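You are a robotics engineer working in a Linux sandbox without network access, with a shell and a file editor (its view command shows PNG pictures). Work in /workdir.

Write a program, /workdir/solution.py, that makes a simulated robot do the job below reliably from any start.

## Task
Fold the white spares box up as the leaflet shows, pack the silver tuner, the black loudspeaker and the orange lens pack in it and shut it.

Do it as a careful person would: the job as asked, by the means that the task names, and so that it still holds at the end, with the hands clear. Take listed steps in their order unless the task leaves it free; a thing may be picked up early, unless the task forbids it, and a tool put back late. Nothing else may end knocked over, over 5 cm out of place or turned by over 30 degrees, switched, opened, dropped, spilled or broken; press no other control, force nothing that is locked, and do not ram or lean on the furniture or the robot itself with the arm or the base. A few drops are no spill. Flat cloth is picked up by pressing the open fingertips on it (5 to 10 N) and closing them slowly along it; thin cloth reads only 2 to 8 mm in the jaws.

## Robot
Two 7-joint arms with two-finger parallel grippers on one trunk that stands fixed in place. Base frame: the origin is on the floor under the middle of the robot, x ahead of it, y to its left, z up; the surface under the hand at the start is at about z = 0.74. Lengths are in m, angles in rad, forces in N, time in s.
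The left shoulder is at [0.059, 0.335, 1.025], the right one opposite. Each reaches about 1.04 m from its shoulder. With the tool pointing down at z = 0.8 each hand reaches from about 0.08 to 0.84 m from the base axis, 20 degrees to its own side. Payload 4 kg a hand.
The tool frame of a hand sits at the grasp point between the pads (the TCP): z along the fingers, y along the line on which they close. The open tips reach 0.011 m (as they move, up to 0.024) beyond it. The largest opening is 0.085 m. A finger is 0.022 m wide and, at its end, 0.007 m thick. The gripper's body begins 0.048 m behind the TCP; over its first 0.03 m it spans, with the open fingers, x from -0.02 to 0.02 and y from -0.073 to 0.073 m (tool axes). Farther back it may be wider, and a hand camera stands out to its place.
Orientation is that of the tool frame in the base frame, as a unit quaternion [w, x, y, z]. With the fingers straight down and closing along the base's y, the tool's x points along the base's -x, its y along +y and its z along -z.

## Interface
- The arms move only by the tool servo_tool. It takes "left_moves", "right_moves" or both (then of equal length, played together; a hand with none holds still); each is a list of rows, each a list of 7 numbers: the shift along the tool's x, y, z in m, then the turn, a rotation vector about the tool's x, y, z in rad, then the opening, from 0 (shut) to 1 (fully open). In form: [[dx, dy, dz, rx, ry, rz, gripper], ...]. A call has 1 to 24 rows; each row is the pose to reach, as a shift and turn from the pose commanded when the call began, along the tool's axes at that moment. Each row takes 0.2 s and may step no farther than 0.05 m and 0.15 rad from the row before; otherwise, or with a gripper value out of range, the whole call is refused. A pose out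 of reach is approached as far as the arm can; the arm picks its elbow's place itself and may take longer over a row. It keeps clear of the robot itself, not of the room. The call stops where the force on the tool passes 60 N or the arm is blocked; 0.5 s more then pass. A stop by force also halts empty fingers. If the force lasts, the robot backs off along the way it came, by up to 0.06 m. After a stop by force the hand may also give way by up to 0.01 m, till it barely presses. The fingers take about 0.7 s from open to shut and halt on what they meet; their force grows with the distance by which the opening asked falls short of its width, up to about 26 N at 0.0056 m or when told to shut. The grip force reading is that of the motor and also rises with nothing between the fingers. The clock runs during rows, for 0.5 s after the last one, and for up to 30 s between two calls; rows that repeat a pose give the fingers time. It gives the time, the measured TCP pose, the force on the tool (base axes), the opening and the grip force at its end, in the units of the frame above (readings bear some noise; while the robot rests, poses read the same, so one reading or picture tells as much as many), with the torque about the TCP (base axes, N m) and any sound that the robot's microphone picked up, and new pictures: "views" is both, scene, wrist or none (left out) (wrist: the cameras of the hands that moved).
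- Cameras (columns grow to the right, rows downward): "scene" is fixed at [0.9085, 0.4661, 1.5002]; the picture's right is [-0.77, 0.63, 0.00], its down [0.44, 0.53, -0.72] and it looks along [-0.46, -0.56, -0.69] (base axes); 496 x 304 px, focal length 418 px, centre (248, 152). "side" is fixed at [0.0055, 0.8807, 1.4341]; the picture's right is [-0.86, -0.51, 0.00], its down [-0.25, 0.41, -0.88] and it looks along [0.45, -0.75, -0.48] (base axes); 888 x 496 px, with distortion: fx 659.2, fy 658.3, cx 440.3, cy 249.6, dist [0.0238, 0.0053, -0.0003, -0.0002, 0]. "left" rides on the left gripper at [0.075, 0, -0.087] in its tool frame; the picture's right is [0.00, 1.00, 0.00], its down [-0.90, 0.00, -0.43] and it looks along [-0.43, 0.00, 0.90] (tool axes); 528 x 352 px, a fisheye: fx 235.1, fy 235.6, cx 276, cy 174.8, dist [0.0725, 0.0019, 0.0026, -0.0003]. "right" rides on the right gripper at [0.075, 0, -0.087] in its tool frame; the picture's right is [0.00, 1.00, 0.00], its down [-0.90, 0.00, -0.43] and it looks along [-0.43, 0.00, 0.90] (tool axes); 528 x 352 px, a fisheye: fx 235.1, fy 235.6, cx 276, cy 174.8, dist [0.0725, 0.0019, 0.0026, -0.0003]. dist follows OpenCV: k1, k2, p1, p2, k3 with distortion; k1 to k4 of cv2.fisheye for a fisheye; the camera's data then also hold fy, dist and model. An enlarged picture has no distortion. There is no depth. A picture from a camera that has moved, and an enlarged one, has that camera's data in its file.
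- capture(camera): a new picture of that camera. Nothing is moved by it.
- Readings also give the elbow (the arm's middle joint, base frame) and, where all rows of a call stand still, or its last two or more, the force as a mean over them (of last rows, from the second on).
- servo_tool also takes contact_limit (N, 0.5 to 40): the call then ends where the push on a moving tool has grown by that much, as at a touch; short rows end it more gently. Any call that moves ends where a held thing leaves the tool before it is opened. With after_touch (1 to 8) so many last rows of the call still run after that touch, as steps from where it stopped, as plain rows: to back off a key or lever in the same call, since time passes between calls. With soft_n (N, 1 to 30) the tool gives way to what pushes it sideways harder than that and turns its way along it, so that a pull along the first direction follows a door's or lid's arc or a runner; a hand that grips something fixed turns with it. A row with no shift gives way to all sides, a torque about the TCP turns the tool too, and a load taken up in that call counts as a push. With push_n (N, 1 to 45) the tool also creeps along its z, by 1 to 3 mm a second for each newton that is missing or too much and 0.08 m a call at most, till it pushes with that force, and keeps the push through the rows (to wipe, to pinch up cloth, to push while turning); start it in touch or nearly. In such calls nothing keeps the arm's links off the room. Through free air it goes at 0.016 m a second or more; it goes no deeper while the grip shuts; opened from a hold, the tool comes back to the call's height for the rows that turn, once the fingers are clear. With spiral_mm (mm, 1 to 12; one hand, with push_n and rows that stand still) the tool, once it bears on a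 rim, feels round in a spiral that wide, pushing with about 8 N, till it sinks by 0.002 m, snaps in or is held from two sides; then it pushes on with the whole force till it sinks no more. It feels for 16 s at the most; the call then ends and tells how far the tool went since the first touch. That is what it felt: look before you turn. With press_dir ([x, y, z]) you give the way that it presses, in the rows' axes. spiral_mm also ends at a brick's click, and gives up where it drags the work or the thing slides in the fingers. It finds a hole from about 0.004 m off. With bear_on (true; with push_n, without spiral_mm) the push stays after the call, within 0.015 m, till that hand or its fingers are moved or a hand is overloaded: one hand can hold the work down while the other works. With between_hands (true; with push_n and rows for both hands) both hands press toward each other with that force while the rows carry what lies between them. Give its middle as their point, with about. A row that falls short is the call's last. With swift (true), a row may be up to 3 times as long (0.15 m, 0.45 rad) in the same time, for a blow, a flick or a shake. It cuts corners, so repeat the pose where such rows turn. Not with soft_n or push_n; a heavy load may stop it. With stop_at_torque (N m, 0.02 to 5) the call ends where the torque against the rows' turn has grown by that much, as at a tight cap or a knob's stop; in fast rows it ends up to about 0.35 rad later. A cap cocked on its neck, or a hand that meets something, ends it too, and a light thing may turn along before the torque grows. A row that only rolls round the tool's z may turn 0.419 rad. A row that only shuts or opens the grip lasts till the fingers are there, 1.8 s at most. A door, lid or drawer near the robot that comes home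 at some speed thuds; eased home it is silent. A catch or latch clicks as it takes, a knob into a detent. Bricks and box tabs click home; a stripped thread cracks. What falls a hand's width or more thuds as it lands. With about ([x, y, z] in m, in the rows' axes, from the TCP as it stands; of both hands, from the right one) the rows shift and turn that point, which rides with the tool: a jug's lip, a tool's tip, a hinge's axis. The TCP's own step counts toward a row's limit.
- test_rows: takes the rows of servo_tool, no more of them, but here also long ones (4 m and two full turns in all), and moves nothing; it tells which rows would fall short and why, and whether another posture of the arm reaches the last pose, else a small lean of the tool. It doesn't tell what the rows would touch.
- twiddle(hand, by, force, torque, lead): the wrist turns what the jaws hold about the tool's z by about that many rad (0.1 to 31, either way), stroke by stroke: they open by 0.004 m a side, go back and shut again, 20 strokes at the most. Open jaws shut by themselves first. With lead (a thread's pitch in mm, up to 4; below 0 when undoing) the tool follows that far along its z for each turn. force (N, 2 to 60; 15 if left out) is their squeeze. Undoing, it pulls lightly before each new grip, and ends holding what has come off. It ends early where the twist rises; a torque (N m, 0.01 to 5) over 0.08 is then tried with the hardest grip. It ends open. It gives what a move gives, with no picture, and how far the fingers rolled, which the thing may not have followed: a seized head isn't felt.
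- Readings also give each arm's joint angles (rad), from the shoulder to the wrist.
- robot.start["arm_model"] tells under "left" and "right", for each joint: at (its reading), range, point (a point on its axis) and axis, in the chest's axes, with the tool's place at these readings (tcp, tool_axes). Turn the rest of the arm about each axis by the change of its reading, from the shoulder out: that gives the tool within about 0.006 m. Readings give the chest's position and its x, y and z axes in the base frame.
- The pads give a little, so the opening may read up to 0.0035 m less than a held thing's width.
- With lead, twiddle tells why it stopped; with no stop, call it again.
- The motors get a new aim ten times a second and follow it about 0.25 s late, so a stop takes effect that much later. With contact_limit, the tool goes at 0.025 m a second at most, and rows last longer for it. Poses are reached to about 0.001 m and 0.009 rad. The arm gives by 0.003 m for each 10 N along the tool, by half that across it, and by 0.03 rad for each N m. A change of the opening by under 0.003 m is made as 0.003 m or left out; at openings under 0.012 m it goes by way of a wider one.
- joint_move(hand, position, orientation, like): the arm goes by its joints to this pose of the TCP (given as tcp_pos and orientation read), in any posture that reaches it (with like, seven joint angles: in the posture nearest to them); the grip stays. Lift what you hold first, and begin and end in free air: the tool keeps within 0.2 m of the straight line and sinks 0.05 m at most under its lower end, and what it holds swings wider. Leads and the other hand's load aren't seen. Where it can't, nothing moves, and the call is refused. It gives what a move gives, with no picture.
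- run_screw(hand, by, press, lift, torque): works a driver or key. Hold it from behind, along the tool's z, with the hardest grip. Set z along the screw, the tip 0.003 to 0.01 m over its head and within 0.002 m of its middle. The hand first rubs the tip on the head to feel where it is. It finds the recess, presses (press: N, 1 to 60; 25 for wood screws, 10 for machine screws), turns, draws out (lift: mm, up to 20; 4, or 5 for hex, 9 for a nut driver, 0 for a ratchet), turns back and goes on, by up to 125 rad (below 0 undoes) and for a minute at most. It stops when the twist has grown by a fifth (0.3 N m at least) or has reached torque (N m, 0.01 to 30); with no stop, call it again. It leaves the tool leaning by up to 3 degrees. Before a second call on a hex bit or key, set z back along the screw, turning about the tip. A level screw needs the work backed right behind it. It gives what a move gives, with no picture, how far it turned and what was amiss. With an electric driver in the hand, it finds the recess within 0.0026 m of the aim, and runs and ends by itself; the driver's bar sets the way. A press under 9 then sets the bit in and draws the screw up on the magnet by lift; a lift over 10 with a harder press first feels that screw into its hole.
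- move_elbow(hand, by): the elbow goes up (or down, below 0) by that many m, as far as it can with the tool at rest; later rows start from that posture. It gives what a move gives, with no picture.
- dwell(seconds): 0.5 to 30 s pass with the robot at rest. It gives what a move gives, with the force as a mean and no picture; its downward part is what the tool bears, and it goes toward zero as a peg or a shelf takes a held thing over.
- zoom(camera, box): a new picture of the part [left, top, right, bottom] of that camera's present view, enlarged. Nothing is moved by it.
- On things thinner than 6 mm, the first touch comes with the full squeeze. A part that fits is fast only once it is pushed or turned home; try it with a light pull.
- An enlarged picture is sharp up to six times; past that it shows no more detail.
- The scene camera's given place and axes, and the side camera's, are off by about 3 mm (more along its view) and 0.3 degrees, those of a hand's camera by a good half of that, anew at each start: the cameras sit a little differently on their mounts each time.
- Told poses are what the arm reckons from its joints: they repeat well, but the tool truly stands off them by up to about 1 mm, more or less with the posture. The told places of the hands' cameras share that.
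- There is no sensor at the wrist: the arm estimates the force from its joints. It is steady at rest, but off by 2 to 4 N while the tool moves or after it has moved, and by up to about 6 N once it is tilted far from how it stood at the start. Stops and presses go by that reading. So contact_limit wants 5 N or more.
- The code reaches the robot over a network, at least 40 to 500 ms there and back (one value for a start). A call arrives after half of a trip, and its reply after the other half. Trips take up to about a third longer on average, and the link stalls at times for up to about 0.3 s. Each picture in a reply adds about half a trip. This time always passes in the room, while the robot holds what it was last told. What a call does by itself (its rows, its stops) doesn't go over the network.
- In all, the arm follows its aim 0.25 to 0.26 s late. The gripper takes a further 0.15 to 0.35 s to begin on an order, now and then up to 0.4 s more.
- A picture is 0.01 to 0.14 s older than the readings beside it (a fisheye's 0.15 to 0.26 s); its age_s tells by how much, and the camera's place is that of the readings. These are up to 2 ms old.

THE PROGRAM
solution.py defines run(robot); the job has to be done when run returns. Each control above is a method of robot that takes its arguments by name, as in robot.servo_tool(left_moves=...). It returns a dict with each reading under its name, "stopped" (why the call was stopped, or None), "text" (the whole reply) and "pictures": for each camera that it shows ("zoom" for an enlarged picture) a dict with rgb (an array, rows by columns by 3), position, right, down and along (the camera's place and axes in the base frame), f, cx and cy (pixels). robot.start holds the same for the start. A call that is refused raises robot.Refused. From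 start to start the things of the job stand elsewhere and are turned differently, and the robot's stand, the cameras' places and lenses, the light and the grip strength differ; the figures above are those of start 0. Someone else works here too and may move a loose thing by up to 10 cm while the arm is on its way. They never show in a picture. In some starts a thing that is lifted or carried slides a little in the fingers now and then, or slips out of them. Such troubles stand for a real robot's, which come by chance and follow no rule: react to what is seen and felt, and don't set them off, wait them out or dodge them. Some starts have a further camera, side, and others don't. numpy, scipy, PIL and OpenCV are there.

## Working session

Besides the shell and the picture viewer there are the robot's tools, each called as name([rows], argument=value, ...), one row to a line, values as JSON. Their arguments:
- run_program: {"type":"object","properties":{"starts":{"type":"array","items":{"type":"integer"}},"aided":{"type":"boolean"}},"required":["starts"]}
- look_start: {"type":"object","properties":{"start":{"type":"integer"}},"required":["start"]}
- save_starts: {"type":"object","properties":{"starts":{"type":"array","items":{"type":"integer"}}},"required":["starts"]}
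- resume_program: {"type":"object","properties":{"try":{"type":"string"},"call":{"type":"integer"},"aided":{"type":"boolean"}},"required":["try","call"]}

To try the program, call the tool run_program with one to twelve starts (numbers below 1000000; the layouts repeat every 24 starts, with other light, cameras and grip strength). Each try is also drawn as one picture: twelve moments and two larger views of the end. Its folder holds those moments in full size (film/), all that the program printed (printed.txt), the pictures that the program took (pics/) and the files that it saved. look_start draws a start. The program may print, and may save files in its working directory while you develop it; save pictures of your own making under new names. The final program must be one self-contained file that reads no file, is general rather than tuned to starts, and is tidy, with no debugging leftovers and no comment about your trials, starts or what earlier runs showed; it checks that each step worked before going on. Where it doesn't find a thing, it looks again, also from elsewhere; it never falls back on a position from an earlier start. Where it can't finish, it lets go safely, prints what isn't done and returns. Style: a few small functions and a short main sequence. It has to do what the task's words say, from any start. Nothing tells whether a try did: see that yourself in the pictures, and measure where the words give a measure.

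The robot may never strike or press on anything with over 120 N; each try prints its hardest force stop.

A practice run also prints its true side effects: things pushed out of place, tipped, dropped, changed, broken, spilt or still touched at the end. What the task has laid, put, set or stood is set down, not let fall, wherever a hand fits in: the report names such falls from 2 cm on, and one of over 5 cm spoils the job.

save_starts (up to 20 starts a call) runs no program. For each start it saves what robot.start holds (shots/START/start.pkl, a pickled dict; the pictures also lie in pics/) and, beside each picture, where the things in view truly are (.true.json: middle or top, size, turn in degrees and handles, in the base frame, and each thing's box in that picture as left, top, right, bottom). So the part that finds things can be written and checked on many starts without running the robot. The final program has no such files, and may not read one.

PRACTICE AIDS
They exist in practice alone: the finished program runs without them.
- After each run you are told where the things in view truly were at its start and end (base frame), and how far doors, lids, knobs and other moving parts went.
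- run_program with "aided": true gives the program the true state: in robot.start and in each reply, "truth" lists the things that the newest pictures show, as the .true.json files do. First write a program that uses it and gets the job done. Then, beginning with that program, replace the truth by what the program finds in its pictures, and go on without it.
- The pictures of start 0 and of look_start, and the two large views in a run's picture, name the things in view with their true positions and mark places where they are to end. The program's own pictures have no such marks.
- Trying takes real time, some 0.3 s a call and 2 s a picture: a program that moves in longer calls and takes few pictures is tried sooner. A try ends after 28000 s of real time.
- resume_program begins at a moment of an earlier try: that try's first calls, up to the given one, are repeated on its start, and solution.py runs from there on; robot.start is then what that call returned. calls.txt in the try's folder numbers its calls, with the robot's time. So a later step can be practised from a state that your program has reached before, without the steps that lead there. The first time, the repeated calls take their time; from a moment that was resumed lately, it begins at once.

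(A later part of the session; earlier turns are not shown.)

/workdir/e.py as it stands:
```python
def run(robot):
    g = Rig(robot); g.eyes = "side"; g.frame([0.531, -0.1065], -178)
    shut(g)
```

```bash
cd /workdir && ls && wc -l lib0.py ops.py e.py && ls runs | tail -5
```

```text
e.py
lib0.py
lib0_066.py
ops.py
ops_066.py
pics
runs
shots
solution.py
start0
tools
view
  153 lib0.py
  432 ops.py
    3 e.py
  588 total
062_start0
063_start0
064_start0
065_start0
066_start0
```

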